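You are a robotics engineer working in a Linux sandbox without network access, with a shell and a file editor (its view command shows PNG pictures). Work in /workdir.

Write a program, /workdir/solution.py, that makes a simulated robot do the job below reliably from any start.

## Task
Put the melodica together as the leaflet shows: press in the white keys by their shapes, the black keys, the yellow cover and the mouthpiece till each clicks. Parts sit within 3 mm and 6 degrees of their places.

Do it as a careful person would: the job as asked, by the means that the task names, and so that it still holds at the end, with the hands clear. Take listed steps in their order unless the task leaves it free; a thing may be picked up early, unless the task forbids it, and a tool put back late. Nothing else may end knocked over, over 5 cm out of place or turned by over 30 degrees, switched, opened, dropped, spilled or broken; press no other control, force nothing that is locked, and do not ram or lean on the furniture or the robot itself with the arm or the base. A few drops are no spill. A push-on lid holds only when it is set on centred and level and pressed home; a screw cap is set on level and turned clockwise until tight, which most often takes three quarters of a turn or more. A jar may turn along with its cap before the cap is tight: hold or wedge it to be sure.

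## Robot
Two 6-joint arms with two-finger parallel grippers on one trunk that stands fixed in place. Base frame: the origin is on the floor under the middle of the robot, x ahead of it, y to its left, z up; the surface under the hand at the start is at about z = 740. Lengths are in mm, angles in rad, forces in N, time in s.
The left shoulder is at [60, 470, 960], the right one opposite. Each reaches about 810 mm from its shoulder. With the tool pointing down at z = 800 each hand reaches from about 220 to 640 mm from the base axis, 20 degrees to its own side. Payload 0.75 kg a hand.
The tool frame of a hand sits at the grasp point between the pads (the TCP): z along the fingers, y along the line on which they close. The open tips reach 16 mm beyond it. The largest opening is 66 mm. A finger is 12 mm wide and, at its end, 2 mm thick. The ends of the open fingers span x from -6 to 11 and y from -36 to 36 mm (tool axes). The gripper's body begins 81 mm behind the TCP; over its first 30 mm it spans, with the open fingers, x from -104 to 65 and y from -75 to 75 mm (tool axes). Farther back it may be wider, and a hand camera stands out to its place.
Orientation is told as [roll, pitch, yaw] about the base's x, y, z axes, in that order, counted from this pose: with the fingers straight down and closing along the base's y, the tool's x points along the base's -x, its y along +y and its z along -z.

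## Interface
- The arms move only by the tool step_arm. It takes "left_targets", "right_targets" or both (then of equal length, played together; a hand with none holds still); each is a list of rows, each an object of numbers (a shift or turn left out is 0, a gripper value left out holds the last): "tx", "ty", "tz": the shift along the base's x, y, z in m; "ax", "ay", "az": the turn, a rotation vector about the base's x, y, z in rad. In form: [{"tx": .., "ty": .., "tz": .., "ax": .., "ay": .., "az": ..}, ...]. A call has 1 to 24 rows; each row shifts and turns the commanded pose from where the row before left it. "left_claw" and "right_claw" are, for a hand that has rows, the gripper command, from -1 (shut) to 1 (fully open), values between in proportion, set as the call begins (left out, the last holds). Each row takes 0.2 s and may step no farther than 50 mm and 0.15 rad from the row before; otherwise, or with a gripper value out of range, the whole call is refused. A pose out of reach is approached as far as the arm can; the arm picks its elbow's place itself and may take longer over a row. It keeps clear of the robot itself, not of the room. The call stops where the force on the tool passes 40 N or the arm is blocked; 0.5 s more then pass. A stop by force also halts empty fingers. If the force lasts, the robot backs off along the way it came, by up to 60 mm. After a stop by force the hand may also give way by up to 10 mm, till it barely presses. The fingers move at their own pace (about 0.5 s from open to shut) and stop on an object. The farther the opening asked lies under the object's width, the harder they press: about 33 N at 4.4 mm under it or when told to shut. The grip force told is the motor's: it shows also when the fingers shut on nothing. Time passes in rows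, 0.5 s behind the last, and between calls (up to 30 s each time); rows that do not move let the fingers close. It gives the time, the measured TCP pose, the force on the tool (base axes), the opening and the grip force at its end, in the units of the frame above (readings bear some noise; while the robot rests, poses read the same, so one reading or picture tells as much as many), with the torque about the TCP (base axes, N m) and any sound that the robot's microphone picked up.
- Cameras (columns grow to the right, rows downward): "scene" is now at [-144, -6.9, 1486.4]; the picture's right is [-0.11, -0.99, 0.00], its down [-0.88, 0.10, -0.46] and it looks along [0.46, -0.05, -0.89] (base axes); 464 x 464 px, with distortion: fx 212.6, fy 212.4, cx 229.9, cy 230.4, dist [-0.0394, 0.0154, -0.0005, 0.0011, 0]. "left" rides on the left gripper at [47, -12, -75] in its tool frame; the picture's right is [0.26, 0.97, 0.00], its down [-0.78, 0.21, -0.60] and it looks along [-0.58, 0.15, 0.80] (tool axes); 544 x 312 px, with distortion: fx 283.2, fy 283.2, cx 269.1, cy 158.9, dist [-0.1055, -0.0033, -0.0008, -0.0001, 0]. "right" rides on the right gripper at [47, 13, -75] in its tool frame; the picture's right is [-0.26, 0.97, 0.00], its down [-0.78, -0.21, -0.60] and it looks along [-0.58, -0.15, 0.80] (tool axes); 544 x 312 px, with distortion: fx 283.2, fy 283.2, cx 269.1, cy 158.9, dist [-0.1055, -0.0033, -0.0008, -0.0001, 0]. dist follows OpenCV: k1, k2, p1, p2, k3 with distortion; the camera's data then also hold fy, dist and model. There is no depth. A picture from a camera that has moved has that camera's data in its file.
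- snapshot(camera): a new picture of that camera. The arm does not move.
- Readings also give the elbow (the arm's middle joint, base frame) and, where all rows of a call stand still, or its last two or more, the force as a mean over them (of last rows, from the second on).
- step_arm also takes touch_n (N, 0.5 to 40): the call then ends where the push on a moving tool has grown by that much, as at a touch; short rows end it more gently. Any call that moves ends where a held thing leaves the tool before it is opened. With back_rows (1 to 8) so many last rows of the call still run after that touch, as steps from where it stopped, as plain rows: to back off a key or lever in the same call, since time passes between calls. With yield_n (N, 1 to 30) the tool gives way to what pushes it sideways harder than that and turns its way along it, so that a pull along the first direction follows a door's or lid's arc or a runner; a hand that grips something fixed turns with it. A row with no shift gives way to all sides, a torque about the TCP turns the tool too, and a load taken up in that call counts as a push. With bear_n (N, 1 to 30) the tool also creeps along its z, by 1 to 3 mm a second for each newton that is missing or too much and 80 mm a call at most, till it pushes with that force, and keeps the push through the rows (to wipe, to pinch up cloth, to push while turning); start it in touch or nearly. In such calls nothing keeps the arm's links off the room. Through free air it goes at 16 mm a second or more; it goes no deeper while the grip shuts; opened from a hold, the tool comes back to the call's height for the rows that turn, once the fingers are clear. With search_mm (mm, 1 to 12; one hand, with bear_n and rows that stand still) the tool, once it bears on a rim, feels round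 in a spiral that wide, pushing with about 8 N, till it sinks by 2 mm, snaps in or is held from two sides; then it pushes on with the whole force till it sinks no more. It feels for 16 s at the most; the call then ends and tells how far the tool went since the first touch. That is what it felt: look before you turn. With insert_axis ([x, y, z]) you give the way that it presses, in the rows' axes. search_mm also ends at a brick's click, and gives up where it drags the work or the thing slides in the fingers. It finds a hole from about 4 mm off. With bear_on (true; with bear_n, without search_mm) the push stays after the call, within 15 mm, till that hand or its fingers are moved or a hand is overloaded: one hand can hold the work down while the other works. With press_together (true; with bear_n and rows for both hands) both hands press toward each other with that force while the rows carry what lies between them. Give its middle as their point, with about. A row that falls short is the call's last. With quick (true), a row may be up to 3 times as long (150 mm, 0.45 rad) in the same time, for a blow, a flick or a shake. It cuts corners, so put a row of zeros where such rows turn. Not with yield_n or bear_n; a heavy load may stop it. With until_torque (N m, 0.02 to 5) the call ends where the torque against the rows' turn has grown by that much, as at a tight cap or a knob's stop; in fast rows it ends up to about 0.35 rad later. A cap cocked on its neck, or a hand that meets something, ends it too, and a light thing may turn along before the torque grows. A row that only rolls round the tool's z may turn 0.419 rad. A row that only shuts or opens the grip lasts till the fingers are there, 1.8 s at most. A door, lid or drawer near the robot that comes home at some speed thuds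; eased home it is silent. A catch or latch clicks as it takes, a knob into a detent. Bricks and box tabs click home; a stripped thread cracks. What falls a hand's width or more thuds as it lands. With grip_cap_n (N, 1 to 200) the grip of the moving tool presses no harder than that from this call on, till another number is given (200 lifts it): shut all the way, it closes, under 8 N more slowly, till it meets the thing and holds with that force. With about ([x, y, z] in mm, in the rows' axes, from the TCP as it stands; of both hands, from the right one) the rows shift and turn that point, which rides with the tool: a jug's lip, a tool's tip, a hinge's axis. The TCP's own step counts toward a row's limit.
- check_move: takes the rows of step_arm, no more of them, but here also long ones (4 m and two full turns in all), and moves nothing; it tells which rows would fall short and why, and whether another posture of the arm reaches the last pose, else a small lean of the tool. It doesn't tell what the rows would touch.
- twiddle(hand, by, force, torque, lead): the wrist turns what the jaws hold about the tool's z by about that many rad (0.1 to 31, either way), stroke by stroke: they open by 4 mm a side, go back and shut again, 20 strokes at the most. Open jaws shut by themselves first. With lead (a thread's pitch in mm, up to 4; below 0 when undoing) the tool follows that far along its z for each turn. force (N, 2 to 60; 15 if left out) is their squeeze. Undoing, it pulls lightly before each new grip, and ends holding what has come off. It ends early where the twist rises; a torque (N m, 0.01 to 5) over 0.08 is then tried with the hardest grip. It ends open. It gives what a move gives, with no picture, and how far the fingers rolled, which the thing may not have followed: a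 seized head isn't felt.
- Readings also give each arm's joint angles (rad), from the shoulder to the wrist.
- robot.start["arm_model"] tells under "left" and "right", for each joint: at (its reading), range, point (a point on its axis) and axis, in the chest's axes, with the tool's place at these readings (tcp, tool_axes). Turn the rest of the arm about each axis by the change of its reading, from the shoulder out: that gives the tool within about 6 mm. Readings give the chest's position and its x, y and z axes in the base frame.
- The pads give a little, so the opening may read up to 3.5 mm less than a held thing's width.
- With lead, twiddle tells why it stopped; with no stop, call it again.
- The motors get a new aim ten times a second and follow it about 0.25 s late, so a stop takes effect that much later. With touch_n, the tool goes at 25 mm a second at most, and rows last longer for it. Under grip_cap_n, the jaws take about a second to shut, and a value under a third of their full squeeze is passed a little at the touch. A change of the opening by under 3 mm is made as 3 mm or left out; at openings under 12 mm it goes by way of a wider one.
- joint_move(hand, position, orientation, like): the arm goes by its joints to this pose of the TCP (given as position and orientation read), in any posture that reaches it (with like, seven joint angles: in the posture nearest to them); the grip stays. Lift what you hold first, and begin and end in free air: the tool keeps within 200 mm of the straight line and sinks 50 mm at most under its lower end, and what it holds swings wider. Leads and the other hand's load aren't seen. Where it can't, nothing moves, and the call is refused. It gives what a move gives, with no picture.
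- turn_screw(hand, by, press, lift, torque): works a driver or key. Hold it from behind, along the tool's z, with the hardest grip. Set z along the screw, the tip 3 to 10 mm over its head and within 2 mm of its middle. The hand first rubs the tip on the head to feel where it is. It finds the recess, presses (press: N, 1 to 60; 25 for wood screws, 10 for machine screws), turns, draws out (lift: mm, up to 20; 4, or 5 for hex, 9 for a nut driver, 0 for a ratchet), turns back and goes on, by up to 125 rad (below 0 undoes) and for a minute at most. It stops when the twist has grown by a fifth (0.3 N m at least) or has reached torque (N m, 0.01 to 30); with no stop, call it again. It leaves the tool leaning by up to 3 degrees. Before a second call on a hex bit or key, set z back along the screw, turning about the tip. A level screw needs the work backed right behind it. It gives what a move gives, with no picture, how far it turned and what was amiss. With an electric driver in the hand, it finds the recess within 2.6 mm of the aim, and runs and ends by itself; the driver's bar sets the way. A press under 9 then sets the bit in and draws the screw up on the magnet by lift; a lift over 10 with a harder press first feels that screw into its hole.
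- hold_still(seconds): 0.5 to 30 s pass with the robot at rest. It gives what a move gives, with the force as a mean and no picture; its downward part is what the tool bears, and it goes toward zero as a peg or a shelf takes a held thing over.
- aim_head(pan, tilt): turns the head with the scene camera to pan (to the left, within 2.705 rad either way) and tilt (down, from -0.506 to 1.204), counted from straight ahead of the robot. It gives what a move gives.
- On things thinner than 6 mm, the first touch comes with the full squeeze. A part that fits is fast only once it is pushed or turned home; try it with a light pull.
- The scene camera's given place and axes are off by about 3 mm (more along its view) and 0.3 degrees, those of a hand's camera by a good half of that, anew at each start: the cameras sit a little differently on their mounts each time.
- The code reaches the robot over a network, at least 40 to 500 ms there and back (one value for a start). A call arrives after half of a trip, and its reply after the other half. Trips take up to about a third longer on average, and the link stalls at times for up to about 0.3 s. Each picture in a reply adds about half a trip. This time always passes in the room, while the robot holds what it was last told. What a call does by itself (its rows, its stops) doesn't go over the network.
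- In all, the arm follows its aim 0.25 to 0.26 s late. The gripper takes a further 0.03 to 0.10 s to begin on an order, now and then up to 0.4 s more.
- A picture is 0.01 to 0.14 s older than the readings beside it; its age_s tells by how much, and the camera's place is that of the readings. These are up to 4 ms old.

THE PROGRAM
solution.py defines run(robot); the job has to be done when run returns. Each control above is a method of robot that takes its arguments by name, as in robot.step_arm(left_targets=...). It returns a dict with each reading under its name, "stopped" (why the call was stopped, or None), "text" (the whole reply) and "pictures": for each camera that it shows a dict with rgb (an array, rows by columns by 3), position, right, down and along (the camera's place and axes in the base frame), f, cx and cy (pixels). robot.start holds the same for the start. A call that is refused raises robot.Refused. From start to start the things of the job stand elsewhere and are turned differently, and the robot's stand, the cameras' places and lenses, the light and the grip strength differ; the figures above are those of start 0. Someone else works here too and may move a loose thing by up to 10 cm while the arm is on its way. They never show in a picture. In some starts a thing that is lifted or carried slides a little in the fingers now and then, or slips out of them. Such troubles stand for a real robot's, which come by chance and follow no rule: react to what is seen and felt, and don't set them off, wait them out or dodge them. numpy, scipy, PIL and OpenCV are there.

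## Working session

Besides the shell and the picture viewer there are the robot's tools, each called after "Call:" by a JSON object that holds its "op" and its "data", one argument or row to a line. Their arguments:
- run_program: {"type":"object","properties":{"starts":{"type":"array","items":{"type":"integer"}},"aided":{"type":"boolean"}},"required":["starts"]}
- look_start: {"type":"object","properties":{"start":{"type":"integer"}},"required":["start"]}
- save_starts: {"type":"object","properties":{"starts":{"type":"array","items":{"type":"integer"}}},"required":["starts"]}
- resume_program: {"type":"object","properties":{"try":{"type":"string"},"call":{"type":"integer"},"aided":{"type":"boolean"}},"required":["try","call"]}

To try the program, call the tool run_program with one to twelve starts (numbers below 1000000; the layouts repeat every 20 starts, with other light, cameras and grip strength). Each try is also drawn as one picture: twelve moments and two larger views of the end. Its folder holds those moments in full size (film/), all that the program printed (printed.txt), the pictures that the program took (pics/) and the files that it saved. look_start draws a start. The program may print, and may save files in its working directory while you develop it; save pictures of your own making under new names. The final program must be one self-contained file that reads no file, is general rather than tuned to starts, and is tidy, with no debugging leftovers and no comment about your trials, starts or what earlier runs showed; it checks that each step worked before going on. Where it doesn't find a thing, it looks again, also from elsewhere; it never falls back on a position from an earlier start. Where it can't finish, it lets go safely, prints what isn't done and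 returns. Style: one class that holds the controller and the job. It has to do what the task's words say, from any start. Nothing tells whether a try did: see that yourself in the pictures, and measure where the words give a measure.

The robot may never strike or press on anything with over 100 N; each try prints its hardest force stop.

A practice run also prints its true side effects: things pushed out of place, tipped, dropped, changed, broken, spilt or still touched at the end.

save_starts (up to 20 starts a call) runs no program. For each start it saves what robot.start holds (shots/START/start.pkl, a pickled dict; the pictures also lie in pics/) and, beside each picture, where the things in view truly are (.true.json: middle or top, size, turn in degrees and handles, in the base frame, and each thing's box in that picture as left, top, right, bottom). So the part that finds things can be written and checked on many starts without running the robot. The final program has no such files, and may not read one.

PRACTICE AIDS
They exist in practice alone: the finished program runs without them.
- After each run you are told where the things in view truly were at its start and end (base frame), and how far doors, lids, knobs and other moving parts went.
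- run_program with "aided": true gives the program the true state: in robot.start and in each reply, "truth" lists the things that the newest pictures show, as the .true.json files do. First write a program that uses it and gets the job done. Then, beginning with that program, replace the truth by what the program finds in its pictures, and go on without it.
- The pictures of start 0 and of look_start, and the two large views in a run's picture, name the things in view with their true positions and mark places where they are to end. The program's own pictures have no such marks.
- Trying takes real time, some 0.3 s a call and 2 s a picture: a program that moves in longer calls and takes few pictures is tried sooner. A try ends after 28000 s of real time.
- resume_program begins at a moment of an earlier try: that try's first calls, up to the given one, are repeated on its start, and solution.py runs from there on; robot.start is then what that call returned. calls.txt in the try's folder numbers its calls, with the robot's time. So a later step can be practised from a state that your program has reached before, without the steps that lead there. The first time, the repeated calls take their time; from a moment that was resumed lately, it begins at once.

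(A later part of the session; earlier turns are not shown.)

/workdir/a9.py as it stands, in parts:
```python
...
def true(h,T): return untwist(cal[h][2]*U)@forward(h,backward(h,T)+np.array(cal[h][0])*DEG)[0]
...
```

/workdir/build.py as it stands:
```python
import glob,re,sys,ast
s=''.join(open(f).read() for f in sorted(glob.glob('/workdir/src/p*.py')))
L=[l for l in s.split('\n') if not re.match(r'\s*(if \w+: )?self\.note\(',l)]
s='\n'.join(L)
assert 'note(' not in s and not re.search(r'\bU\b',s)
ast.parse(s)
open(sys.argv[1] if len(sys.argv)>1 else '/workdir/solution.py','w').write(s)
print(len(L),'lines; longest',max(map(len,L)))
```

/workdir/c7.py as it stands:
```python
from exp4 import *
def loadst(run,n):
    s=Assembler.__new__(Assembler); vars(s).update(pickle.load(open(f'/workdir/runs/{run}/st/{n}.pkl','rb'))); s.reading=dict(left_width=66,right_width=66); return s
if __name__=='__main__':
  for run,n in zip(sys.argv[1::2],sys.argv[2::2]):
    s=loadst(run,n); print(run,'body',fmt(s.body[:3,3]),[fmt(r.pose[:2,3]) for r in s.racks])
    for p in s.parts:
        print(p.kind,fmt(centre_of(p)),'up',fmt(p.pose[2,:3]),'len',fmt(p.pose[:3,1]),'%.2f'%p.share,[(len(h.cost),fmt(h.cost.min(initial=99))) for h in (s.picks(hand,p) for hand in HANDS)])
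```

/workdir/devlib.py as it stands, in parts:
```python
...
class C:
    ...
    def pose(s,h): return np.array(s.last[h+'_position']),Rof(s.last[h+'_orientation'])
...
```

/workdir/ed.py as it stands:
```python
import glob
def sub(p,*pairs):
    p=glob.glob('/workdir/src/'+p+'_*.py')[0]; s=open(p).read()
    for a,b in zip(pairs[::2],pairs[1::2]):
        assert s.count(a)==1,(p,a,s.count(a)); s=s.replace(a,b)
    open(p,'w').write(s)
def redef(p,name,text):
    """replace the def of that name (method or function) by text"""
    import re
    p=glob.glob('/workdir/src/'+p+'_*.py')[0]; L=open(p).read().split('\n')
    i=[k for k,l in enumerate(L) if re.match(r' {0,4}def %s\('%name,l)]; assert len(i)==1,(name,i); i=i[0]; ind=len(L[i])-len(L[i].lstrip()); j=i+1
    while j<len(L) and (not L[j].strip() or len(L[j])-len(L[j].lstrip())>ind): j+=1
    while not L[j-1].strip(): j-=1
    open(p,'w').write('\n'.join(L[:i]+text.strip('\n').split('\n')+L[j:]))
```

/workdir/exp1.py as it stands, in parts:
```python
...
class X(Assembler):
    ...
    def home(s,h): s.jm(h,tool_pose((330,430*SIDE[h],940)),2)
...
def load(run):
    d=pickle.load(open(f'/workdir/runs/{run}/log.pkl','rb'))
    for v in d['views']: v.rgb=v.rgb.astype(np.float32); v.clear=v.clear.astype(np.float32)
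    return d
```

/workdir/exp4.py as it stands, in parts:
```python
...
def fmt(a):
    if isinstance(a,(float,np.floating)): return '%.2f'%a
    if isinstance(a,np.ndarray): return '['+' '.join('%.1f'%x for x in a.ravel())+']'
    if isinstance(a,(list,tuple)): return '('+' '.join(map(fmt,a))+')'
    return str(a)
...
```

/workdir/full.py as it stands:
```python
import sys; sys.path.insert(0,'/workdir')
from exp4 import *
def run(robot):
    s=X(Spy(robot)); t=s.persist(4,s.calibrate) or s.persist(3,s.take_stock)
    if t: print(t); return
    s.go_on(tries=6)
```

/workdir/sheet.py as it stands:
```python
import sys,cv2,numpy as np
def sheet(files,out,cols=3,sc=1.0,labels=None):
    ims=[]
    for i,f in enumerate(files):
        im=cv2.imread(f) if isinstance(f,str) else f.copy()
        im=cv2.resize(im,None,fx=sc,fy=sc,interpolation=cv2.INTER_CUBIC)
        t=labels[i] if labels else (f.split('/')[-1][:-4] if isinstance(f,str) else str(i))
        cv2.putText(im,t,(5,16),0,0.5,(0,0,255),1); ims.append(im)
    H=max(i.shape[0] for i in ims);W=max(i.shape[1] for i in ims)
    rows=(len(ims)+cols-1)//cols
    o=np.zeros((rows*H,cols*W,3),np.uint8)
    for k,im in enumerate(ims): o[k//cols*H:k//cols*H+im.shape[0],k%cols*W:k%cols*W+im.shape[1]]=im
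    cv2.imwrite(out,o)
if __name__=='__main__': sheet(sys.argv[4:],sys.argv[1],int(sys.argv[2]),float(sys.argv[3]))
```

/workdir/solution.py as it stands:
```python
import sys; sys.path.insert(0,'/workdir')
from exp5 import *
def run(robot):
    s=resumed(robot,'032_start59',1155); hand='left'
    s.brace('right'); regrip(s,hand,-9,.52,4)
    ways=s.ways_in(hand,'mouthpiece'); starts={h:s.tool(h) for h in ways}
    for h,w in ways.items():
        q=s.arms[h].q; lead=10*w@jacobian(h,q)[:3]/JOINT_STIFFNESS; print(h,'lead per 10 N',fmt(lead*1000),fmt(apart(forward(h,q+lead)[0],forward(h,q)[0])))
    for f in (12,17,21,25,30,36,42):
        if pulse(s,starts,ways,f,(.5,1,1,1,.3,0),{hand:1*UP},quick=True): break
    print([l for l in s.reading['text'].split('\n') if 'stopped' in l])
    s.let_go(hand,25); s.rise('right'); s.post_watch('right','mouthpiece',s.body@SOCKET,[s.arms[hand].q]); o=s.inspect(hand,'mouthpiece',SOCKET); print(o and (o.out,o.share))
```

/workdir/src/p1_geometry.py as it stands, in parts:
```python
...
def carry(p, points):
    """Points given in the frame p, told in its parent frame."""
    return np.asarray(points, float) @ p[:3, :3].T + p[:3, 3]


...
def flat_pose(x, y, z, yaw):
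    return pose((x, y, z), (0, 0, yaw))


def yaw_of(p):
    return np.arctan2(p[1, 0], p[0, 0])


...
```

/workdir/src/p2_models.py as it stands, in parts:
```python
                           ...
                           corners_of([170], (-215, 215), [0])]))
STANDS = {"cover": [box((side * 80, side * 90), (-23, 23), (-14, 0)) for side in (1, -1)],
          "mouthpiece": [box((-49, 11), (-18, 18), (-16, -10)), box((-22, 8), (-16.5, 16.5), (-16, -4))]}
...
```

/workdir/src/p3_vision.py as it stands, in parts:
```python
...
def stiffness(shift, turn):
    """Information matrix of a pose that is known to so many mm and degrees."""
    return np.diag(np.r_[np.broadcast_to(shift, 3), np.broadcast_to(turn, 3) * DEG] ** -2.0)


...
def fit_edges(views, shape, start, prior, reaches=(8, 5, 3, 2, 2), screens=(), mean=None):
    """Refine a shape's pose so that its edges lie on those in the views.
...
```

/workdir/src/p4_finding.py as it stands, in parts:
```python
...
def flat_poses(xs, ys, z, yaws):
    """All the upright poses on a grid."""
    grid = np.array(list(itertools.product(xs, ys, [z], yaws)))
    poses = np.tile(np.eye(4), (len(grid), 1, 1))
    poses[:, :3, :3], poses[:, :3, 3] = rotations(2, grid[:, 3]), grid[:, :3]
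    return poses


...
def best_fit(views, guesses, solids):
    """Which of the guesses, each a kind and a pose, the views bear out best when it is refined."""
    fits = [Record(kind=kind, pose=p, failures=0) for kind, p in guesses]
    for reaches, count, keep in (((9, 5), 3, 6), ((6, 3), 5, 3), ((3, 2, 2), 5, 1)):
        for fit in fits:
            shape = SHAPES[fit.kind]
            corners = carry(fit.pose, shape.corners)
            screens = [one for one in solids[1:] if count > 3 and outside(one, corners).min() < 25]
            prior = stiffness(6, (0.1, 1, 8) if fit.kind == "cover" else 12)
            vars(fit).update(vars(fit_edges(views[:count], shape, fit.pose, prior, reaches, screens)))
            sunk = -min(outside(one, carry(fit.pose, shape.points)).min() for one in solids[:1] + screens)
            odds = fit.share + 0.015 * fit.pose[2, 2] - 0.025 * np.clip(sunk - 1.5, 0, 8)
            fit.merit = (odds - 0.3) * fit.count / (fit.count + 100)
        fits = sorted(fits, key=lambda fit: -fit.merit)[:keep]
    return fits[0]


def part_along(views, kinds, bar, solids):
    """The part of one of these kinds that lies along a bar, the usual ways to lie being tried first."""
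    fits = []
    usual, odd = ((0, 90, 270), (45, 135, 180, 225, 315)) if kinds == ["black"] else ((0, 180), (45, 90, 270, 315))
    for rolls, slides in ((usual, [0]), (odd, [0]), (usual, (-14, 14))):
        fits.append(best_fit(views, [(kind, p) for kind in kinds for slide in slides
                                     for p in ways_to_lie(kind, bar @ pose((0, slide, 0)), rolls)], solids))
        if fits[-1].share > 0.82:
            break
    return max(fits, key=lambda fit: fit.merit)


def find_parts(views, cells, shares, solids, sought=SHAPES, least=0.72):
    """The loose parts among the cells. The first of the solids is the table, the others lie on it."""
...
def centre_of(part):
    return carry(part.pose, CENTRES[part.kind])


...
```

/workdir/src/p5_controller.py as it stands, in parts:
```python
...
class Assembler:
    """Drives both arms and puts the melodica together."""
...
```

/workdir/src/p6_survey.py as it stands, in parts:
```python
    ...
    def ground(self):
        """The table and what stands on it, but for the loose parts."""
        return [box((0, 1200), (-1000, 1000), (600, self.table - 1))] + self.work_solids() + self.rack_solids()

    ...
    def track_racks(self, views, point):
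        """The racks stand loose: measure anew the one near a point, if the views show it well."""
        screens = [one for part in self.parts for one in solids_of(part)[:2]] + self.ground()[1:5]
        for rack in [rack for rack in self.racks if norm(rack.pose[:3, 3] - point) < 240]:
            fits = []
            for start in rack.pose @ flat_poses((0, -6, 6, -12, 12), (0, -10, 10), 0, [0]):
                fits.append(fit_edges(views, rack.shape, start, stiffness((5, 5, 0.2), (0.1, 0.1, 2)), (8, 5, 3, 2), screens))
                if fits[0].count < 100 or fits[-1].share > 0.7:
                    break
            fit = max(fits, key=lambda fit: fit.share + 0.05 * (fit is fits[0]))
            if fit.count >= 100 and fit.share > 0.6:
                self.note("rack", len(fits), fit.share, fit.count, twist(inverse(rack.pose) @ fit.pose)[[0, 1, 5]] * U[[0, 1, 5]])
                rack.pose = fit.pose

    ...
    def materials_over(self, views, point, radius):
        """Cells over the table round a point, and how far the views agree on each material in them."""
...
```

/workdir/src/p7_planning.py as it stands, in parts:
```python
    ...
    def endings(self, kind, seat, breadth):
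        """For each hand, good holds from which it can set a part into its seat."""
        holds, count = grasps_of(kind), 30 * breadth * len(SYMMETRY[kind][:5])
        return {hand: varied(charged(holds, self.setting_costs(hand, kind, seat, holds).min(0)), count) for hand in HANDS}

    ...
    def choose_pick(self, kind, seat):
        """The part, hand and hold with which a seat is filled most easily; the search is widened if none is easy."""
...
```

```bash
cd /workdir && cat > e7.py <<'E'
from c7 import *
s=loadst('032_start56',436); s.parts=[]; s.racks=[]; s.stands={}; s.fixtures=list(TRUNK)
for x in (480,510,540,570):
  for yaw in (-90,-70,90,73):
    s.body=flat_pose(x,0,740,yaw*DEG); o=[]
    for k,(kind,seat) in enumerate(JOB):
        s.seated=[Record(kind=a,pose=b) for a,b in JOB[:k]]
        o.append(min(e.cost.min(initial=99) for e in s.endings(kind,seat,1).values()))
    print(x,yaw,' '.join('%2.0f'%c for c in o))
for r in sorted(glob.glob('runs/0[23][0-9]_start*/st')):
    run=r.split('/')[1]
    if int(run[:3])<27: continue
    N=sorted(int(f[:-4]) for f in os.listdir(r)); a=loadst(run,N[0]); b=loadst(run,N[-1]); k=int(run.split('start')[1])%20
    import json; T=json.load(open(f'shots/{k}/pics/000_scene.true.json')); T=T if isinstance(T,list) else T['things']; c=[t['centre'] for t in T if 'body' in t['name']][0]
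    print(run[:3],k,fmt(np.array(c[:2])),fmt(a.home[:2,3]-c[:2]),fmt(b.home[:2,3]-c[:2]),end=' | ')
E
python e7.py
```

```text
480 -90  5  1  2  6  2  2  2  6  1  5  3  3  3  4  3  3  3  6  1
480 -70  5  1  2  7  2  2  2  6  2  5  3  3  3  3  3  3  3  5  1
480 90  5  1  2  6  2  2  2  6  1  5  2  3  3  3  3  3  2  4  1
480 73  5  1  2  7  2  2  2  6  1  6  2  3  3  3  3  3  3  4  1
510 -90  5  2  2  7  3  3  2  6  2  5  3  3  3  4  3  3  3  9  1
510 -70  5  2  3  8  3  2  2  6  2  6  3  3  3  3  3  3  3  6  1
510 90  6  2  2  7  3  3  2  7  2  6  3  3  3  4  3  3  3  4  1
510 73  5  2  3  9  2  2  2  6  2  6  3  3  3  3  3  3  3  5  1
540 -90  6  2  3  8  5  5  3  7  2  6  3  3  4  6  4  3  3 99  1
540 -70  6  3  6  8  3  3  3  7  2  6  3  5  4  4  3  3  3  6  1
540 90  6  2  2  8  3  3  3  7  2  6  3  3  4  5  4  3  3  5  1
540 73  6  2  4 10  3  3  2  7  2  6  3  4  4  3  3  3  3  5  1
570 -90  7  3  4  9 11 10  5  8  3  6  3  4  6 10  6  3  3 99  1
570 -70  7  5 11  9  5  4  4  8  3  7  4  7  5  4  4  4  4  8  1
570 90  7  2  3 10  5  5  3  9  2  7  3  3  5  7  5  3  3  6  1
570 73  7  3  6 11  3  3  3  8  2  7  3  5  4  4  4  3  3  6  1Traceback (most recent call last):
  File "/workdir/e7.py", line 15, in <module>
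    print(run[:3],k,fmt(np.array(c[:2])),fmt(a.home[:2,3]-c[:2]),fmt(b.home[:2,3]-c[:2]),end=' | ')
                                             ^^^^^^
AttributeError: 'Assembler' object has no attribute 'home'
```

```bash
cd /workdir && cat > e7.py <<'E'
from c7 import *
import json
for r in sorted(glob.glob('runs/0[23][0-9]_start*/st')):
    run=r.split('/')[1]
    if int(run[:3])<27: continue
    N=sorted(int(f[:-4]) for f in os.listdir(r)); a=loadst(run,N[0]); k=int(run.split('start')[1])%20
    T=json.load(open(f'shots/{k}/pics/000_scene.true.json')); T=T if isinstance(T,list) else T['things']; c=[t['centre'] for t in T if 'body' in t['name']][0]
    print(run,fmt(np.array(c[:2])),fmt(a.body[:2,3]-c[:2]),end=' ')
    prev=None;last=None
    for l in open(f'runs/{run}/trace.txt'):
        if ' PICK ' in l: 
            if last: print('->',' '.join(l.split()[3:11]),end=' '); last=None
            prev=l
        if ' grip ' in l: prev=None
        if 'part is not where' in l and prev: print('|',' '.join(prev.split()[3:11]),end=' '); last=1
    print()
E
python e7.py
```

```text
027_start0 [430.0 -65.0] [-0.5 1.4] 
027_start1 [453.0 -18.0] [-3.1 3.7] | black left [434.4 199.6 742.4] [1.0 0.0 0.1] -> black left [519.2 208.0 743.9] [1.0 0.0 -0.0] 
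027_start3 [453.0 -18.0] [10.7 -6.4] 
027_start7 [503.0 -32.0] [-0.4 7.0] | black right [272.5 -501.3 762.1] [0.6 -0.2 0.8] -> black left [500.8 263.7 748.9] [1.0 0.1 -0.0] 
028_start0 [430.0 -65.0] [0.9 2.2] 
028_start11 [414.0 -108.0] [-3.2 -0.8] 
028_start15 [414.0 70.0] [-1.6 -1.6] 
028_start7 [503.0 -32.0] [-0.6 6.7] 
030_start12 [466.0 -67.0] [1.2 0.6] 
030_start13 [497.0 -35.0] [6.7 4.3] 
030_start16 [493.0 -29.0] [9.4 5.9] 
030_start8 [453.0 -18.0] [9.4 -4.5] 
031_start19 [452.0 28.0] [3.0 4.5] | M right [622.3 -471.4 755.7] [0.0 -0.0 1.0] -> M right [558.0 -495.3 750.1] [-1.0 -0.1 0.0] 
031_start28 [453.0 -18.0] [7.8 -2.6] 
031_start32 [466.0 -67.0] [0.4 1.4] 
031_start36 [493.0 -29.0] [9.5 6.5] | black left [261.9 200.2 750.4] [-0.3 0.0 1.0] 
032_start42 [503.0 -18.0] [3.6 -2.0] | M right [619.2 -487.6 754.3] [-0.0 0.0 1.0] -> M right [621.8 -547.3 748.6] [1.0 -0.1 0.0] 
032_start44 [404.0 -94.0] [-3.3 -34.5] 
032_start56 [493.0 -29.0] [8.6 6.5] 
032_start59 [452.0 28.0] [0.8 2.4] 
```

```bash
cd /workdir && cat d1.py && PYTHONPATH=. python - <<'E'
from ed import *
sub('p4','''            prior = stiffness(6, (0.1, 1, 8) if fit.kind == "cover" else 12)
''','''            prior = stiffness(6, (8, 1, 8) if fit.kind == "cover" else 12)
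''','''    fits = []
    usual, odd = ((0, 90, 270), (45, 135, 180, 225, 315)) if kinds == ["black"] else ((0, 180), (45, 90, 270, 315))
''','''    fits = [cover_on_stand(views, bar, solids[0].corners[:, 2].max() + 1)] if kinds == ["cover"] else []
    usual, odd = ((0, 90, 270), (45, 135, 180, 225, 315)) if kinds == ["black"] else ((0, 180), (35, 90, 270, 325))
''','''def part_along(''','''def cover_on_stand(views, bar, table):
    """The cover as it lies level on its stand along a bar, which is the likeliest way for it to lie."""
    start = flat_pose(*bar[:2, 3], table + STAND_HEIGHT, yaw_of(bar) + np.pi / 2)
    fit = max((fit_edges(views, SHAPES["cover"], p, stiffness((6, 6, 0.1), (0.1, 0.05, 8)), (9, 6, 3, 2, 2))
               for p in start @ flat_poses((-14, 0, 14), (-4, 4), 0, [0])), key=lambda fit: fit.share)
    return Record(**vars(fit), kind="cover", failures=0, merit=(fit.share - 0.18) * fit.count / (fit.count + 100))


def part_along(''')
sub('p2','''STANDS = {"cover": [box((side * 80, side * 90), (-23, 23), (-14, 0)) for side in (1, -1)],''',
'''STAND_HEIGHT = 14.0
STANDS = {"cover": [box((side * 80, side * 90), (-23, 23), (-STAND_HEIGHT, 0)) for side in (1, -1)]
          + [box((-80, 80), (-9, 9), (-STAND_HEIGHT, 4 - STAND_HEIGHT))],''')
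E
cat > e8.py <<'E'
from exp4 import *
import dev
for f in sys.argv[1:]:
    d=pickle.load(open(f,'rb')); s=Assembler.__new__(Assembler); vars(s).update(d['state']); V=d['views']
    if not hasattr(s,'leaflet_solids'): continue
    cells,shares=s.materials_over(V,np.array([300,0,740.]),260)
    log=[]; G=find_parts.__globals__; bf,cs=G['best_fit'],G['cover_on_stand']
    def w(fn): 
        def g(*a): r=fn(*a); log.append(r); return r
        return g
    G['best_fit'],G['cover_on_stand']=w(bf),w(cs)
    P=find_parts(V,cells,shares,s.ground(),['cover']); G['best_fit'],G['cover_on_stand']=bf,cs
    o=max(log[1:4],key=lambda r:r.merit)
    print(f[5:-4],*[fmt((centre_of(p),p.pose[2,1:3],p.share)) for p in P],'| stand %.2f other %.2f'%(log[0].share,o.share),fmt((o.pose[2,3]-s.table,o.pose[2,1]*57.3)),flush=True)
E
(python e8.py runs/02[78]*/scan.pkl runs/032_start44/scan1267.pkl runs/032_start44/scan1377.pkl > /tmp/a1 2>&1 &  python e8.py runs/03[0-2]*/scan.pkl > /tmp/a2 2>&1; wait); cat /tmp/a1 /tmp/a2
```

```text
from exp4 import *
exec(open('b1.py').read().split('for k in sys')[0])
class Y(Assembler):
    def note(s,*a,**k): pass
def scan(f):
    d=pickle.load(open(f,'rb')); s=Y.__new__(Y); vars(s).update(d['state']); s.reading=dict(left_width=66,right_width=66); s.stands={}
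    if 'over' in d: s.mark_out([d['over']]); s.leaflet_solids=[placed(LEAFLET,s.leaflet)]; s.fixtures+=s.leaflet_solids
    s.sweep=lambda hand:[v for v in d['views'] if v.hand==hand]
    return s,d
if __name__=='__main__':
  for f in sys.argv[1:]:
    s,d=scan(f); t=time.process_time(); s.take_stock()
    print(f,'cpu %.0f'%(time.process_time()-t),''.join(sorted(p.kind[0] for p in s.parts)),[round(float(r.share),2) for r in s.racks],'min share %.2f'%min(p.share for p in s.parts))
    if '020' in f: print(*report(s,d['things']),sep='\n',end='')
027_start0/scan ([269.2 2.1 760.3] [0.0 1.0] 0.78) | stand 0.78 other 0.85 (18.47 7.61)
027_start1/scan ([266.6 5.7 760.0] [-0.0 1.0] 0.73) | stand 0.73 other 0.76 (17.85 -4.55)
027_start3/scan ([307.8 19.9 762.4] [-0.1 1.0] 0.85) | stand 0.72 other 0.85 (16.58 -5.59)
027_start7/scan ([372.2 -36.0 760.1] [0.0 1.0] 0.88) | stand 0.88 other 0.89 (14.89 2.61)
028_start0/scan ([270.5 2.8 760.4] [0.0 1.0] 0.75) | stand 0.75 other 0.82 (16.65 6.72)
028_start11/scan ([282.3 -106.6 759.6] [0.0 1.0] 0.74) | stand 0.74 other 0.80 (16.93 6.50)
028_start15/scan ([228.3 62.1 759.7] [0.0 1.0] 0.86) | stand 0.86 other 0.87 (16.93 2.41)
028_start7/scan ([372.1 -35.5 760.1] [0.0 1.0] 0.85) | stand 0.85 other 0.86 (21.41 5.72)
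032_start44/scan1267 ([205.4 -38.9 754.1] [-0.5 0.9] 0.90) | stand 0.62 other 0.90 (8.64 -26.43)
032_start44/scan1377 ([200.8 -40.5 753.9] [-0.5 0.9] 0.85) | stand 0.46 other 0.85 (8.46 -26.01)
030_start12/scan ([271.8 4.9 759.8] [-0.0 1.0] 0.77) | stand 0.77 other 0.84 (16.88 -4.88)
030_start13/scan ([305.3 17.8 760.0] [-0.0 1.0] 0.85) | stand 0.85 other 0.90 (15.77 -5.18)
030_start16/scan ([340.9 -45.3 759.7] [0.0 1.0] 0.86) | stand 0.86 other 0.94 (16.19 5.38)
030_start8/scan ([309.0 -42.6 759.7] [0.0 1.0] 0.78) | stand 0.78 other 0.87 (14.65 4.56)
031_start19/scan ([270.7 -6.7 759.3] [0.0 1.0] 0.80) | stand 0.80 other 0.84 (14.56 3.63)
031_start28/scan ([307.4 -40.3 759.7] [0.0 1.0] 0.74) | stand 0.74 other 0.78 (18.44 5.84)
031_start32/scan ([271.5 4.6 761.7] [-0.1 1.0] 0.86) | stand 0.71 other 0.86 (15.61 -5.32)
031_start36/scan ([341.2 -45.4 759.5] [0.0 1.0] 0.67) | stand 0.67 other 0.77 (16.98 5.17)
032_start42/scan ([307.2 -5.4 759.4] [0.0 1.0] 0.72) | stand 0.72 other 0.79 (16.85 4.67)
032_start44/scan ([246.0 -28.3 760.1] [-0.0 1.0] 0.79) | stand 0.79 other 0.89 (16.25 6.20)
032_start56/scan ([341.5 -44.1 759.9] [0.0 1.0] 0.67) | stand 0.67 other 0.74 (15.37 4.80)
032_start59/scan ([269.1 -9.2 759.2] [0.0 1.0] 0.82) | stand 0.82 other 0.89 (16.25 4.46)
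```

```bash
cd /workdir && PYTHONPATH=. python - <<'E'
from ed import *
sub('p4','(fit.share - 0.18)','(fit.share - 0.1)')
E
cat > e9.py <<'E'
from c7 import *
s=loadst('032_start44',1279); s.note=lambda *a,**k:0; kind,seat=JOB[17]
c=[p for p in s.parts if p.kind=='cover'][0]; c.failures=0; c.share=.9; yaw=yaw_of(c.pose)
for x,roll,z in ((205,27,8.3),(205,-27,8.3),(205,32,8.3),(205,-32,8.3),(290,30,8.3),(290,-30,8.3),(290,180,8.4),(290,90,16)):
    c.pose=flat_pose(x,-39 if x<250 else 250,740+z,yaw)@pose(turn=(roll*DEG,0,0)); 
    if x>250: s.parts=[c]; s.stands={}
    ch=s.choose_pick(kind,seat); print(x,roll,fmt(c.pose[:3,2]),ch and (ch[1],fmt((ch[2].cost,*[(carry(h.pose,TIP),h.pose[:3,2]) for h in ch[2].holds]))))
E
python e9.py
```

```text
205 27 [0.4 0.1 0.9] ('right', '(7.47 ([-14.3 0.0 4.7] [0.0 0.0 -1.0]))')
205 -27 [-0.4 -0.1 0.9] None
205 32 [0.5 0.1 0.8] ('right', '(9.01 ([0.0 0.0 6.0] [0.0 0.0 -1.0]))')
205 -32 [-0.5 -0.1 0.8] None
290 30 [0.5 0.1 0.9] ('left', '(15.01 ([28.7 0.0 6.0] [-0.5 0.0 -0.9]))')
290 -30 [-0.5 -0.1 0.9] ('left', '(16.47 ([-28.7 0.0 6.0] [0.5 0.0 -0.9]))')
290 180 [0.0 0.0 -1.0] ('left', '(12.41 ([0.0 0.0 6.0] [-0.0 0.0 1.0]) ([-28.7 0.0 3.3] [0.7 0.0 -0.7]))')
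290 90 [1.0 0.2 0.0] None
```

```bash
cd /workdir && cp full.py solution.py && python build.py /tmp/chk.py && python -m pyflakes /tmp/chk.py 2>&1 | head; rm -f runs/03[0-2]*/scan[0-9]*.pkl.tmp
```

```text
2559 lines; longest 132
python3.13: No module named pyflakes
```

Call:
{"op": "run_program", "data": {
  "starts": [76,64,45,46,49,50]
}}

```text
start 76: the program ran to its end; ended at 1910 s after 1138 calls; force stops 0; side effects: none; picture: runs/035_start76/film.png
truly, at the start (base frame, mm): melodica body middle [493.0, -29.0, 758.0], turned 73.0 degrees; white melodica key middle [392.0, -413.0, 758.0], turned -88.0 degrees; white melodica key middle [388.0, -278.0, 758.0], turned -88.0 degrees; white melodica key middle [530.0, -364.0, 758.0], turned -88.0 degrees; white melodica key middle [496.0, -564.0, 750.0], turned 4.0 degrees; white melodica key middle [389.0, -323.0, 758.0], turned -88.0 degrees; white melodica key middle [532.0, -409.0, 758.0], turned -88.0 degrees; white melodica key middle [556.0, -272.0, 758.0], turned -96.0 degrees; white melodica key middle [391.0, -368.0, 758.0], turned -88.0 degrees; white melodica key middle [591.0, -509.0, 751.0], turned -88.0 degrees; white melodica key middle [529.0, -319.0, 758.0], turned -88.0 degrees; black melodica key middle [476.0, 426.0, 745.0], turned -23.0 degrees; black melodica key middle [472.0, 287.0, 763.0], turned -92.0 degrees; black melodica key middle [470.0, 242.0, 763.0], turned -92.0 degrees; black melodica key middle [469.0, 197.0, 763.0], turned -92.0 degrees; black melodica key middle [690.0, 245.0, 745.0], turned -50.0 degrees
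truly, at the end (base frame, mm): melodica body middle [479.0, -35.0, 758.0], turned 75.0 degrees; white melodica key middle [499.0, 16.0, 766.0], turned 75.0 degrees; white melodica key middle [483.0, -47.0, 766.0], turned 75.0 degrees; white melodica key middle [472.0, -88.0, 766.0], turned 75.0 degrees; white melodica key middle [461.0, -130.0, 766.0], turned 75.0 degrees; white melodica key middle [466.0, -109.0, 766.0], turned 75.0 degrees; white melodica key middle [505.0, 37.0, 766.0], turned 75.0 degrees; white melodica key middle [494.0, -5.0, 766.0], turned 75.0 degrees; white melodica key middle [477.0, -68.0, 766.0], turned 75.0 degrees; white melodica key middle [488.0, -26.0, 766.0], turned 75.0 degrees; white melodica key middle [510.0, 57.0, 765.0], turned 75.0 degrees; black melodica key middle [463.0, -31.0, 770.0], turned 75.0 degrees; black melodica key middle [458.0, -51.0, 771.0], turned 75.0 degrees; black melodica key middle [447.0, -93.0, 770.0], turned 75.0 degrees; black melodica key middle [442.0, -114.0, 770.0], turned 75.0 degrees; black melodica key middle [480.0, 32.0, 770.0], turned 75.0 degrees
Stopped: the fingers missed the part. Not in place: 1 x black key, 1 x cover, 1 x mouthpiece.

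start 64: the program ran to its end; ended at 1666 s after 1092 calls; force stops 0; side effects: none; picture: runs/035_start64/film.png
truly, at the start (base frame, mm): melodica body middle [404.0, -94.0, 758.0], turned 81.0 degrees; white melodica key middle [295.0, -464.0, 758.0], turned -91.0 degrees; white melodica key middle [297.0, -329.0, 758.0], turned -91.0 degrees; white melodica key middle [435.0, -421.0, 758.0], turned -91.0 degrees; white melodica key middle [294.0, -509.0, 758.0], turned -91.0 degrees; white melodica key middle [296.0, -374.0, 758.0], turned -91.0 degrees; white melodica key middle [435.0, -466.0, 758.0], turned -91.0 degrees; white melodica key middle [437.0, -331.0, 758.0], turned -91.0 degrees; white melodica key middle [296.0, -419.0, 758.0], turned -91.0 degrees; white melodica key middle [464.0, -528.0, 758.0], turned 99.0 degrees; white melodica key middle [436.0, -376.0, 758.0], turned -91.0 degrees; black melodica key middle [307.0, 283.0, 745.0], turned 33.0 degrees; black melodica key middle [417.0, 281.0, 763.0], turned -98.0 degrees; black melodica key middle [369.0, 237.0, 747.0], turned -180.0 degrees; black melodica key middle [435.0, 108.0, 745.0], turned 69.0 degrees; black melodica key middle [448.0, 341.0, 750.0], turned 179.0 degrees
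truly, at the end (base frame, mm): melodica body middle [399.0, -94.0, 758.0], turned 79.0 degrees; white melodica key middle [416.0, -42.0, 766.0], turned 79.0 degrees; white melodica key middle [408.0, -85.0, 765.0], turned 79.0 degrees; white melodica key middle [424.0, 0.0, 766.0], turned 79.0 degrees; white melodica key middle [400.0, -127.0, 765.0], turned 79.0 degrees; white melodica key middle [420.0, -21.0, 766.0], turned 79.0 degrees; white melodica key middle [404.0, -106.0, 766.0], turned 79.0 degrees; white melodica key middle [396.0, -148.0, 765.0], turned 79.0 degrees; white melodica key middle [388.0, -190.0, 765.0], turned 79.0 degrees; white melodica key middle [391.0, -169.0, 765.0], turned 79.0 degrees; white melodica key middle [412.0, -63.0, 766.0], turned 79.0 degrees; black melodica key middle [387.0, -70.0, 770.0], turned 79.0 degrees; black melodica key middle [367.0, -175.0, 770.0], turned 79.0 degrees; black melodica key middle [380.0, -112.0, 770.0], turned 79.0 degrees; black melodica key middle [372.0, -154.0, 770.0], turned 79.0 degrees; black melodica key middle [384.0, -91.0, 770.0], turned 79.0 degrees
All parts are in place.

start 45: the program ran to its end; ended at 1598 s after 1008 calls; force stops 0; side effects: none; picture: runs/035_start45/film.png
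truly, at the start (base frame, mm): melodica body middle [422.0, 69.0, 758.0], turned 96.0 degrees; white melodica key middle [352.0, -384.0, 758.0], turned -85.0 degrees; white melodica key middle [340.0, -249.0, 758.0], turned -85.0 degrees; white melodica key middle [487.0, -326.0, 758.0], turned -85.0 degrees; white melodica key middle [356.0, -429.0, 758.0], turned -85.0 degrees; white melodica key middle [243.0, -312.0, 750.0], turned 0.0 degrees; white melodica key middle [491.0, -371.0, 758.0], turned -85.0 degrees; white melodica key middle [479.0, -237.0, 758.0], turned -85.0 degrees; white melodica key middle [348.0, -339.0, 758.0], turned -85.0 degrees; white melodica key middle [335.0, -527.0, 750.0], turned 75.0 degrees; white melodica key middle [483.0, -282.0, 758.0], turned -85.0 degrees; black melodica key middle [446.0, 420.0, 745.0], turned -162.0 degrees; black melodica key middle [285.0, 335.0, 745.0], turned -40.0 degrees; black melodica key middle [562.0, 302.0, 763.0], turned -63.0 degrees; black melodica key middle [611.0, 280.0, 750.0], turned 32.0 degrees; black melodica key middle [574.0, 433.0, 750.0], turned 147.0 degrees
truly, at the end (base frame, mm): melodica body middle [411.0, 59.0, 758.0], turned 96.0 degrees; white melodica key middle [412.0, 114.0, 766.0], turned 96.0 degrees; white melodica key middle [425.0, -15.0, 766.0], turned 96.0 degrees; white melodica key middle [423.0, 7.0, 766.0], turned 96.0 degrees; white melodica key middle [421.0, 28.0, 766.0], turned 96.0 degrees; white melodica key middle [243.0, -312.0, 750.0], turned 0.0 degrees; white melodica key middle [419.0, 49.0, 766.0], turned 96.0 degrees; white melodica key middle [415.0, 92.0, 766.0], turned 96.0 degrees; white melodica key middle [427.0, -36.0, 765.0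], turned 96.0 degrees; white melodica key middle [417.0, 71.0, 766.0], turned 96.0 degrees; white melodica key middle [483.0, -282.0, 758.0], turned -85.0 degrees; black melodica key middle [446.0, 420.0, 745.0], turned -162.0 degrees; black melodica key middle [285.0, 335.0, 745.0], turned -40.0 degrees; black melodica key middle [562.0, 302.0, 763.0], turned -63.0 degrees; black melodica key middle [611.0, 280.0, 750.0], turned 32.0 degrees; black melodica key middle [574.0, 433.0, 750.0], turned 147.0 degrees
Stopped: no white key is within reach. Not in place: 2 x white key, 7 x black key, 1 x cover, 1 x mouthpiece.

start 46: the program ran to its end; ended at 1884 s after 1201 calls; force stops 4, the hardest at 80 N; side effects: none; picture: runs/035_start46/film.png
truly, at the start (base frame, mm): melodica body middle [460.0, -31.0, 758.0], turned 89.0 degrees; white melodica key middle [360.0, -415.0, 758.0], turned -89.0 degrees; white melodica key middle [289.0, -234.0, 750.0], turned 128.0 degrees; white melodica key middle [499.0, -367.0, 758.0], turned -89.0 degrees; white melodica key middle [317.0, -524.0, 750.0], turned -94.0 degrees; white melodica key middle [358.0, -325.0, 758.0], turned -89.0 degrees; white melodica key middle [500.0, -412.0, 758.0], turned -89.0 degrees; white melodica key middle [473.0, -210.0, 750.0], turned -71.0 degrees; white melodica key middle [359.0, -370.0, 758.0], turned -89.0 degrees; white melodica key middle [636.0, -477.0, 750.0], turned -53.0 degrees; white melodica key middle [498.0, -322.0, 758.0], turned -89.0 degrees; black melodica key middle [422.0, 341.0, 746.0], turned 86.0 degrees; black melodica key middle [436.0, 262.0, 763.0], turned -96.0 degrees; black melodica key middle [431.0, 218.0, 763.0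], turned -96.0 degrees; black melodica key middle [382.0, 171.0, 749.0], turned 174.0 degrees; black melodica key middle [637.0, 388.0, 745.0], turned 55.0 degrees
truly, at the end (base frame, mm): melodica body middle [460.0, -36.0, 758.0], turned 88.0 degrees; white melodica key middle [466.0, -68.0, 765.0], turned 88.0 degrees; white melodica key middle [467.0, -25.0, 766.0], turned 88.0 degrees; white melodica key middle [465.0, -90.0, 766.0], turned 88.0 degrees; white melodica key middle [469.0, 18.0, 766.0], turned 88.0 degrees; white melodica key middle [465.0, -111.0, 766.0], turned 88.0 degrees; white melodica key middle [467.0, -47.0, 766.0], turned 88.0 degrees; white melodica key middle [470.0, 61.0, 766.0], turned 88.0 degrees; white melodica key middle [464.0, -133.0, 766.0], turned 88.0 degrees; white melodica key middle [469.0, 39.0, 766.0], turned 88.0 degrees; white melodica key middle [468.0, -4.0, 767.0], turned 88.0 degrees; black melodica key middle [442.0, -100.0, 770.0], turned 88.0 degrees; black melodica key middle [441.0, -121.0, 770.0], turned 88.0 degrees; black melodica key middle [445.0, -14.0, 770.0], turned 88.0 degrees; black melodica key middle [444.0, -35.0, 770.0], turned 88.0 degrees; black melodica key middle [444.0, -57.0, 770.0], turned 88.0 degrees
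All parts are in place.

start 49: the program ran to its end; ended at 1444 s after 1106 calls; force stops 0; side effects: none; picture: runs/035_start49/film.png
truly, at the start (base frame, mm): melodica body middle [453.0, -18.0, 758.0], turned -90.0 degrees; white melodica key middle [348.0, -378.0, 758.0], turned -90.0 degrees; white melodica key middle [253.0, -262.0, 750.0], turned -172.0 degrees; white melodica key middle [488.0, -333.0, 758.0], turned -90.0 degrees; white melodica key middle [372.0, -522.0, 750.0], turned 164.0 degrees; white melodica key middle [348.0, -288.0, 758.0], turned -90.0 degrees; white melodica key middle [488.0, -378.0, 758.0], turned -90.0 degrees; white melodica key middle [488.0, -243.0, 758.0], turned -90.0 degrees; white melodica key middle [348.0, -333.0, 758.0], turned -90.0 degrees; white melodica key middle [512.0, -459.0, 754.0], turned 59.0 degrees; white melodica key middle [488.0, -288.0, 758.0], turned -90.0 degrees; black melodica key middle [399.0, 420.0, 745.0], turned 142.0 degrees; black melodica key middle [457.0, 320.0, 762.0], turned 117.0 degrees; black melodica key middle [468.0, 261.0, 750.0], turned 8.0 degrees; black melodica key middle [475.0, 177.0, 745.0], turned 143.0 degrees; black melodica key middle [588.0, 437.0, 745.0], turned 108.0 degrees
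truly, at the end (base frame, mm): melodica body middle [441.0, -19.0, 758.0], turned -90.0 degrees; white melodica key middle [432.0, 78.0, 765.0], turned -90.0 degrees; white melodica key middle [434.0, -94.0, 765.0], turned -90.0 degrees; white melodica key middle [434.0, -116.0, 765.0], turned -89.0 degrees; white melodica key middle [433.0, 13.0, 766.0], turned -90.0 degrees; white melodica key middle [433.0, 56.0, 766.0], turned -90.0 degrees; white melodica key middle [433.0, -8.0, 766.0], turned -90.0 degrees; white melodica key middle [434.0, 35.0, 766.0], turned -90.0 degrees; white melodica key middle [434.0, -73.0, 766.0], turned -90.0 degrees; white melodica key middle [433.0, -30.0, 766.0], turned -90.0 degrees; white melodica key middle [433.0, -51.0, 766.0], turned -89.0 degrees; black melodica key middle [456.0, 46.0, 770.0], turned -90.0 degrees; black melodica key middle [455.0, 67.0, 770.0], turned -90.0 degrees; black melodica key middle [456.0, -41.0, 770.0], turned -90.0 degrees; black melodica key middle [456.0, 3.0, 770.0], turned -90.0 degrees; black melodica key middle [456.0, -19.0, 770.0], turned -90.0 degrees
All parts are in place.

start 50: the program ran to its end; ended at 1729 s after 1194 calls; force stops 1, the hardest at 44 N; side effects: none; picture: runs/035_start50/film.png
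truly, at the start (base frame, mm): melodica body middle [486.0, -42.0, 758.0], turned -105.0 degrees; white melodica key middle [337.0, -384.0, 758.0], turned -88.0 degrees; white melodica key middle [333.0, -249.0, 758.0], turned -88.0 degrees; white melodica key middle [476.0, -334.0, 758.0], turned -88.0 degrees; white melodica key middle [305.0, -544.0, 750.0], turned 111.0 degrees; white melodica key middle [335.0, -294.0, 758.0], turned -88.0 degrees; white melodica key middle [513.0, -403.0, 757.0], turned 91.0 degrees; white melodica key middle [497.0, -227.0, 758.0], turned -82.0 degrees; white melodica key middle [336.0, -339.0, 758.0], turned -88.0 degrees; white melodica key middle [550.0, -503.0, 750.0], turned -81.0 degrees; white melodica key middle [511.0, -291.0, 757.0], turned 84.0 degrees; black melodica key middle [437.0, 502.0, 745.0], turned 8.0 degrees; black melodica key middle [366.0, 299.0, 750.0], turned 9.0 degrees; black melodica key middle [387.0, 215.0, 761.0], turned 112.0 degrees; black melodica key middle [417.0, 185.0, 763.0], turned -83.0 degrees; black melodica key middle [593.0, 493.0, 745.0], turned -135.0 degrees
truly, at the end (base frame, mm): melodica body middle [480.0, -47.0, 758.0], turned -106.0 degrees; white melodica key middle [499.0, 48.0, 765.0], turned -106.0 degrees; white melodica key middle [493.0, 28.0, 766.0], turned -106.0 degrees; white melodica key middle [445.0, -138.0, 766.0], turned -106.0 degrees; white melodica key middle [481.0, -14.0, 766.0], turned -106.0 degrees; white melodica key middle [475.0, -34.0, 766.0], turned -106.0 degrees; white melodica key middle [451.0, -117.0, 766.0], turned -106.0 degrees; white melodica key middle [463.0, -76.0, 766.0], turned -106.0 degrees; white melodica key middle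 [457.0, -96.0, 766.0], turned -106.0 degrees; white melodica key middle [469.0, -55.0, 766.0], turned -106.0 degrees; white melodica key middle [487.0, 7.0, 765.0], turned -106.0 degrees; black melodica key middle [500.0, -30.0, 770.0], turned -106.0 degrees; black melodica key middle [471.0, -134.0, 770.0], turned -106.0 degrees; black melodica key middle [518.0, 32.0, 770.0], turned -106.0 degrees; black melodica key middle [512.0, 11.0, 770.0], turned -106.0 degrees; black melodica key middle [494.0, -51.0, 770.0], turned -106.0 degrees
All parts are in place.
```

```bash
cd /workdir && wc -l src/* && cat summ.py && cat tr.sh && cat full.py && cat build.py
```

```text
   326 src/p1_geometry.py
   176 src/p2_models.py
   316 src/p3_vision.py
   268 src/p4_finding.py
   130 src/p4g_grasps.py
   490 src/p5_controller.py
   142 src/p6_survey.py
   155 src/p7_planning.py
   199 src/p8_handling.py
   379 src/p9_fitting.py
  2581 total
import sys,re,glob
for r in sorted(glob.glob('/workdir/runs/%s*/trace.txt'%sys.argv[1]),key=lambda r:int(re.search(r'start(\d+)',r)[1])):
    o=''
    for l in open(r):
        w=l.split(); t=w[2]
        if t=='MARK': o+=' |%s%s:'%(w[3],w[0] if len(sys.argv)>2 else '')
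        elif t=='PICK': o+=w[3][0]
        elif t=='grip': o+='g'
        elif t=='line': o+='.'
        elif t=='push': o+=w[3]+('!' if w[4]!='0' else ',')
        elif t=='inspect': o+='(%.0f)'%float(w[5]) if float(w[3])>.55 else '(%.0f?%s)'%(float(w[5]),w[3])
        elif t=='SETBACK': o+='<%s %s>'%(w[0],' '.join(w[3:]).replace('the ',''))
        elif t=='UPSET': o+='^'
        elif t in('about','stock','nudge','slide','search','DROP','again'): o+='['+t+']'
    print(r.split('/')[-2],o.replace('(-0)','').replace('(0)','').replace('(-1)',''),l.split()[0],l.split()[1])
#!/bin/bash
# tr.sh RUN from to [exclude-regex]
grep -Ev "${4:-body | held | bodies }" /workdir/runs/$1/trace.txt | awk -F'[# ]' -v a=$2 -v b=$3 '$2>=a && $2<=b' | sed -E 's/ t[0-9]+ +/ /; s/-0\.0([] ])/0\1/g; s/\.0([] ])/\1/g; s/ None$//' | cut -c1-${W:-170}
import sys; sys.path.insert(0,'/workdir')
from exp4 import *
def run(robot):
    s=X(Spy(robot)); t=s.persist(4,s.calibrate) or s.persist(3,s.take_stock)
    if t: print(t); return
    s.go_on(tries=6)
import glob,re,sys,ast
s=''.join(open(f).read() for f in sorted(glob.glob('/workdir/src/p*.py')))
L=[l for l in s.split('\n') if not re.match(r'\s*(if \w+: )?self\.note\(',l)]
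s='\n'.join(L)
assert 'note(' not in s and not re.search(r'\bU\b',s)
ast.parse(s)
open(sys.argv[1] if len(sys.argv)>1 else '/workdir/solution.py','w').write(s)
print(len(L),'lines; longest',max(map(len,L)))
```

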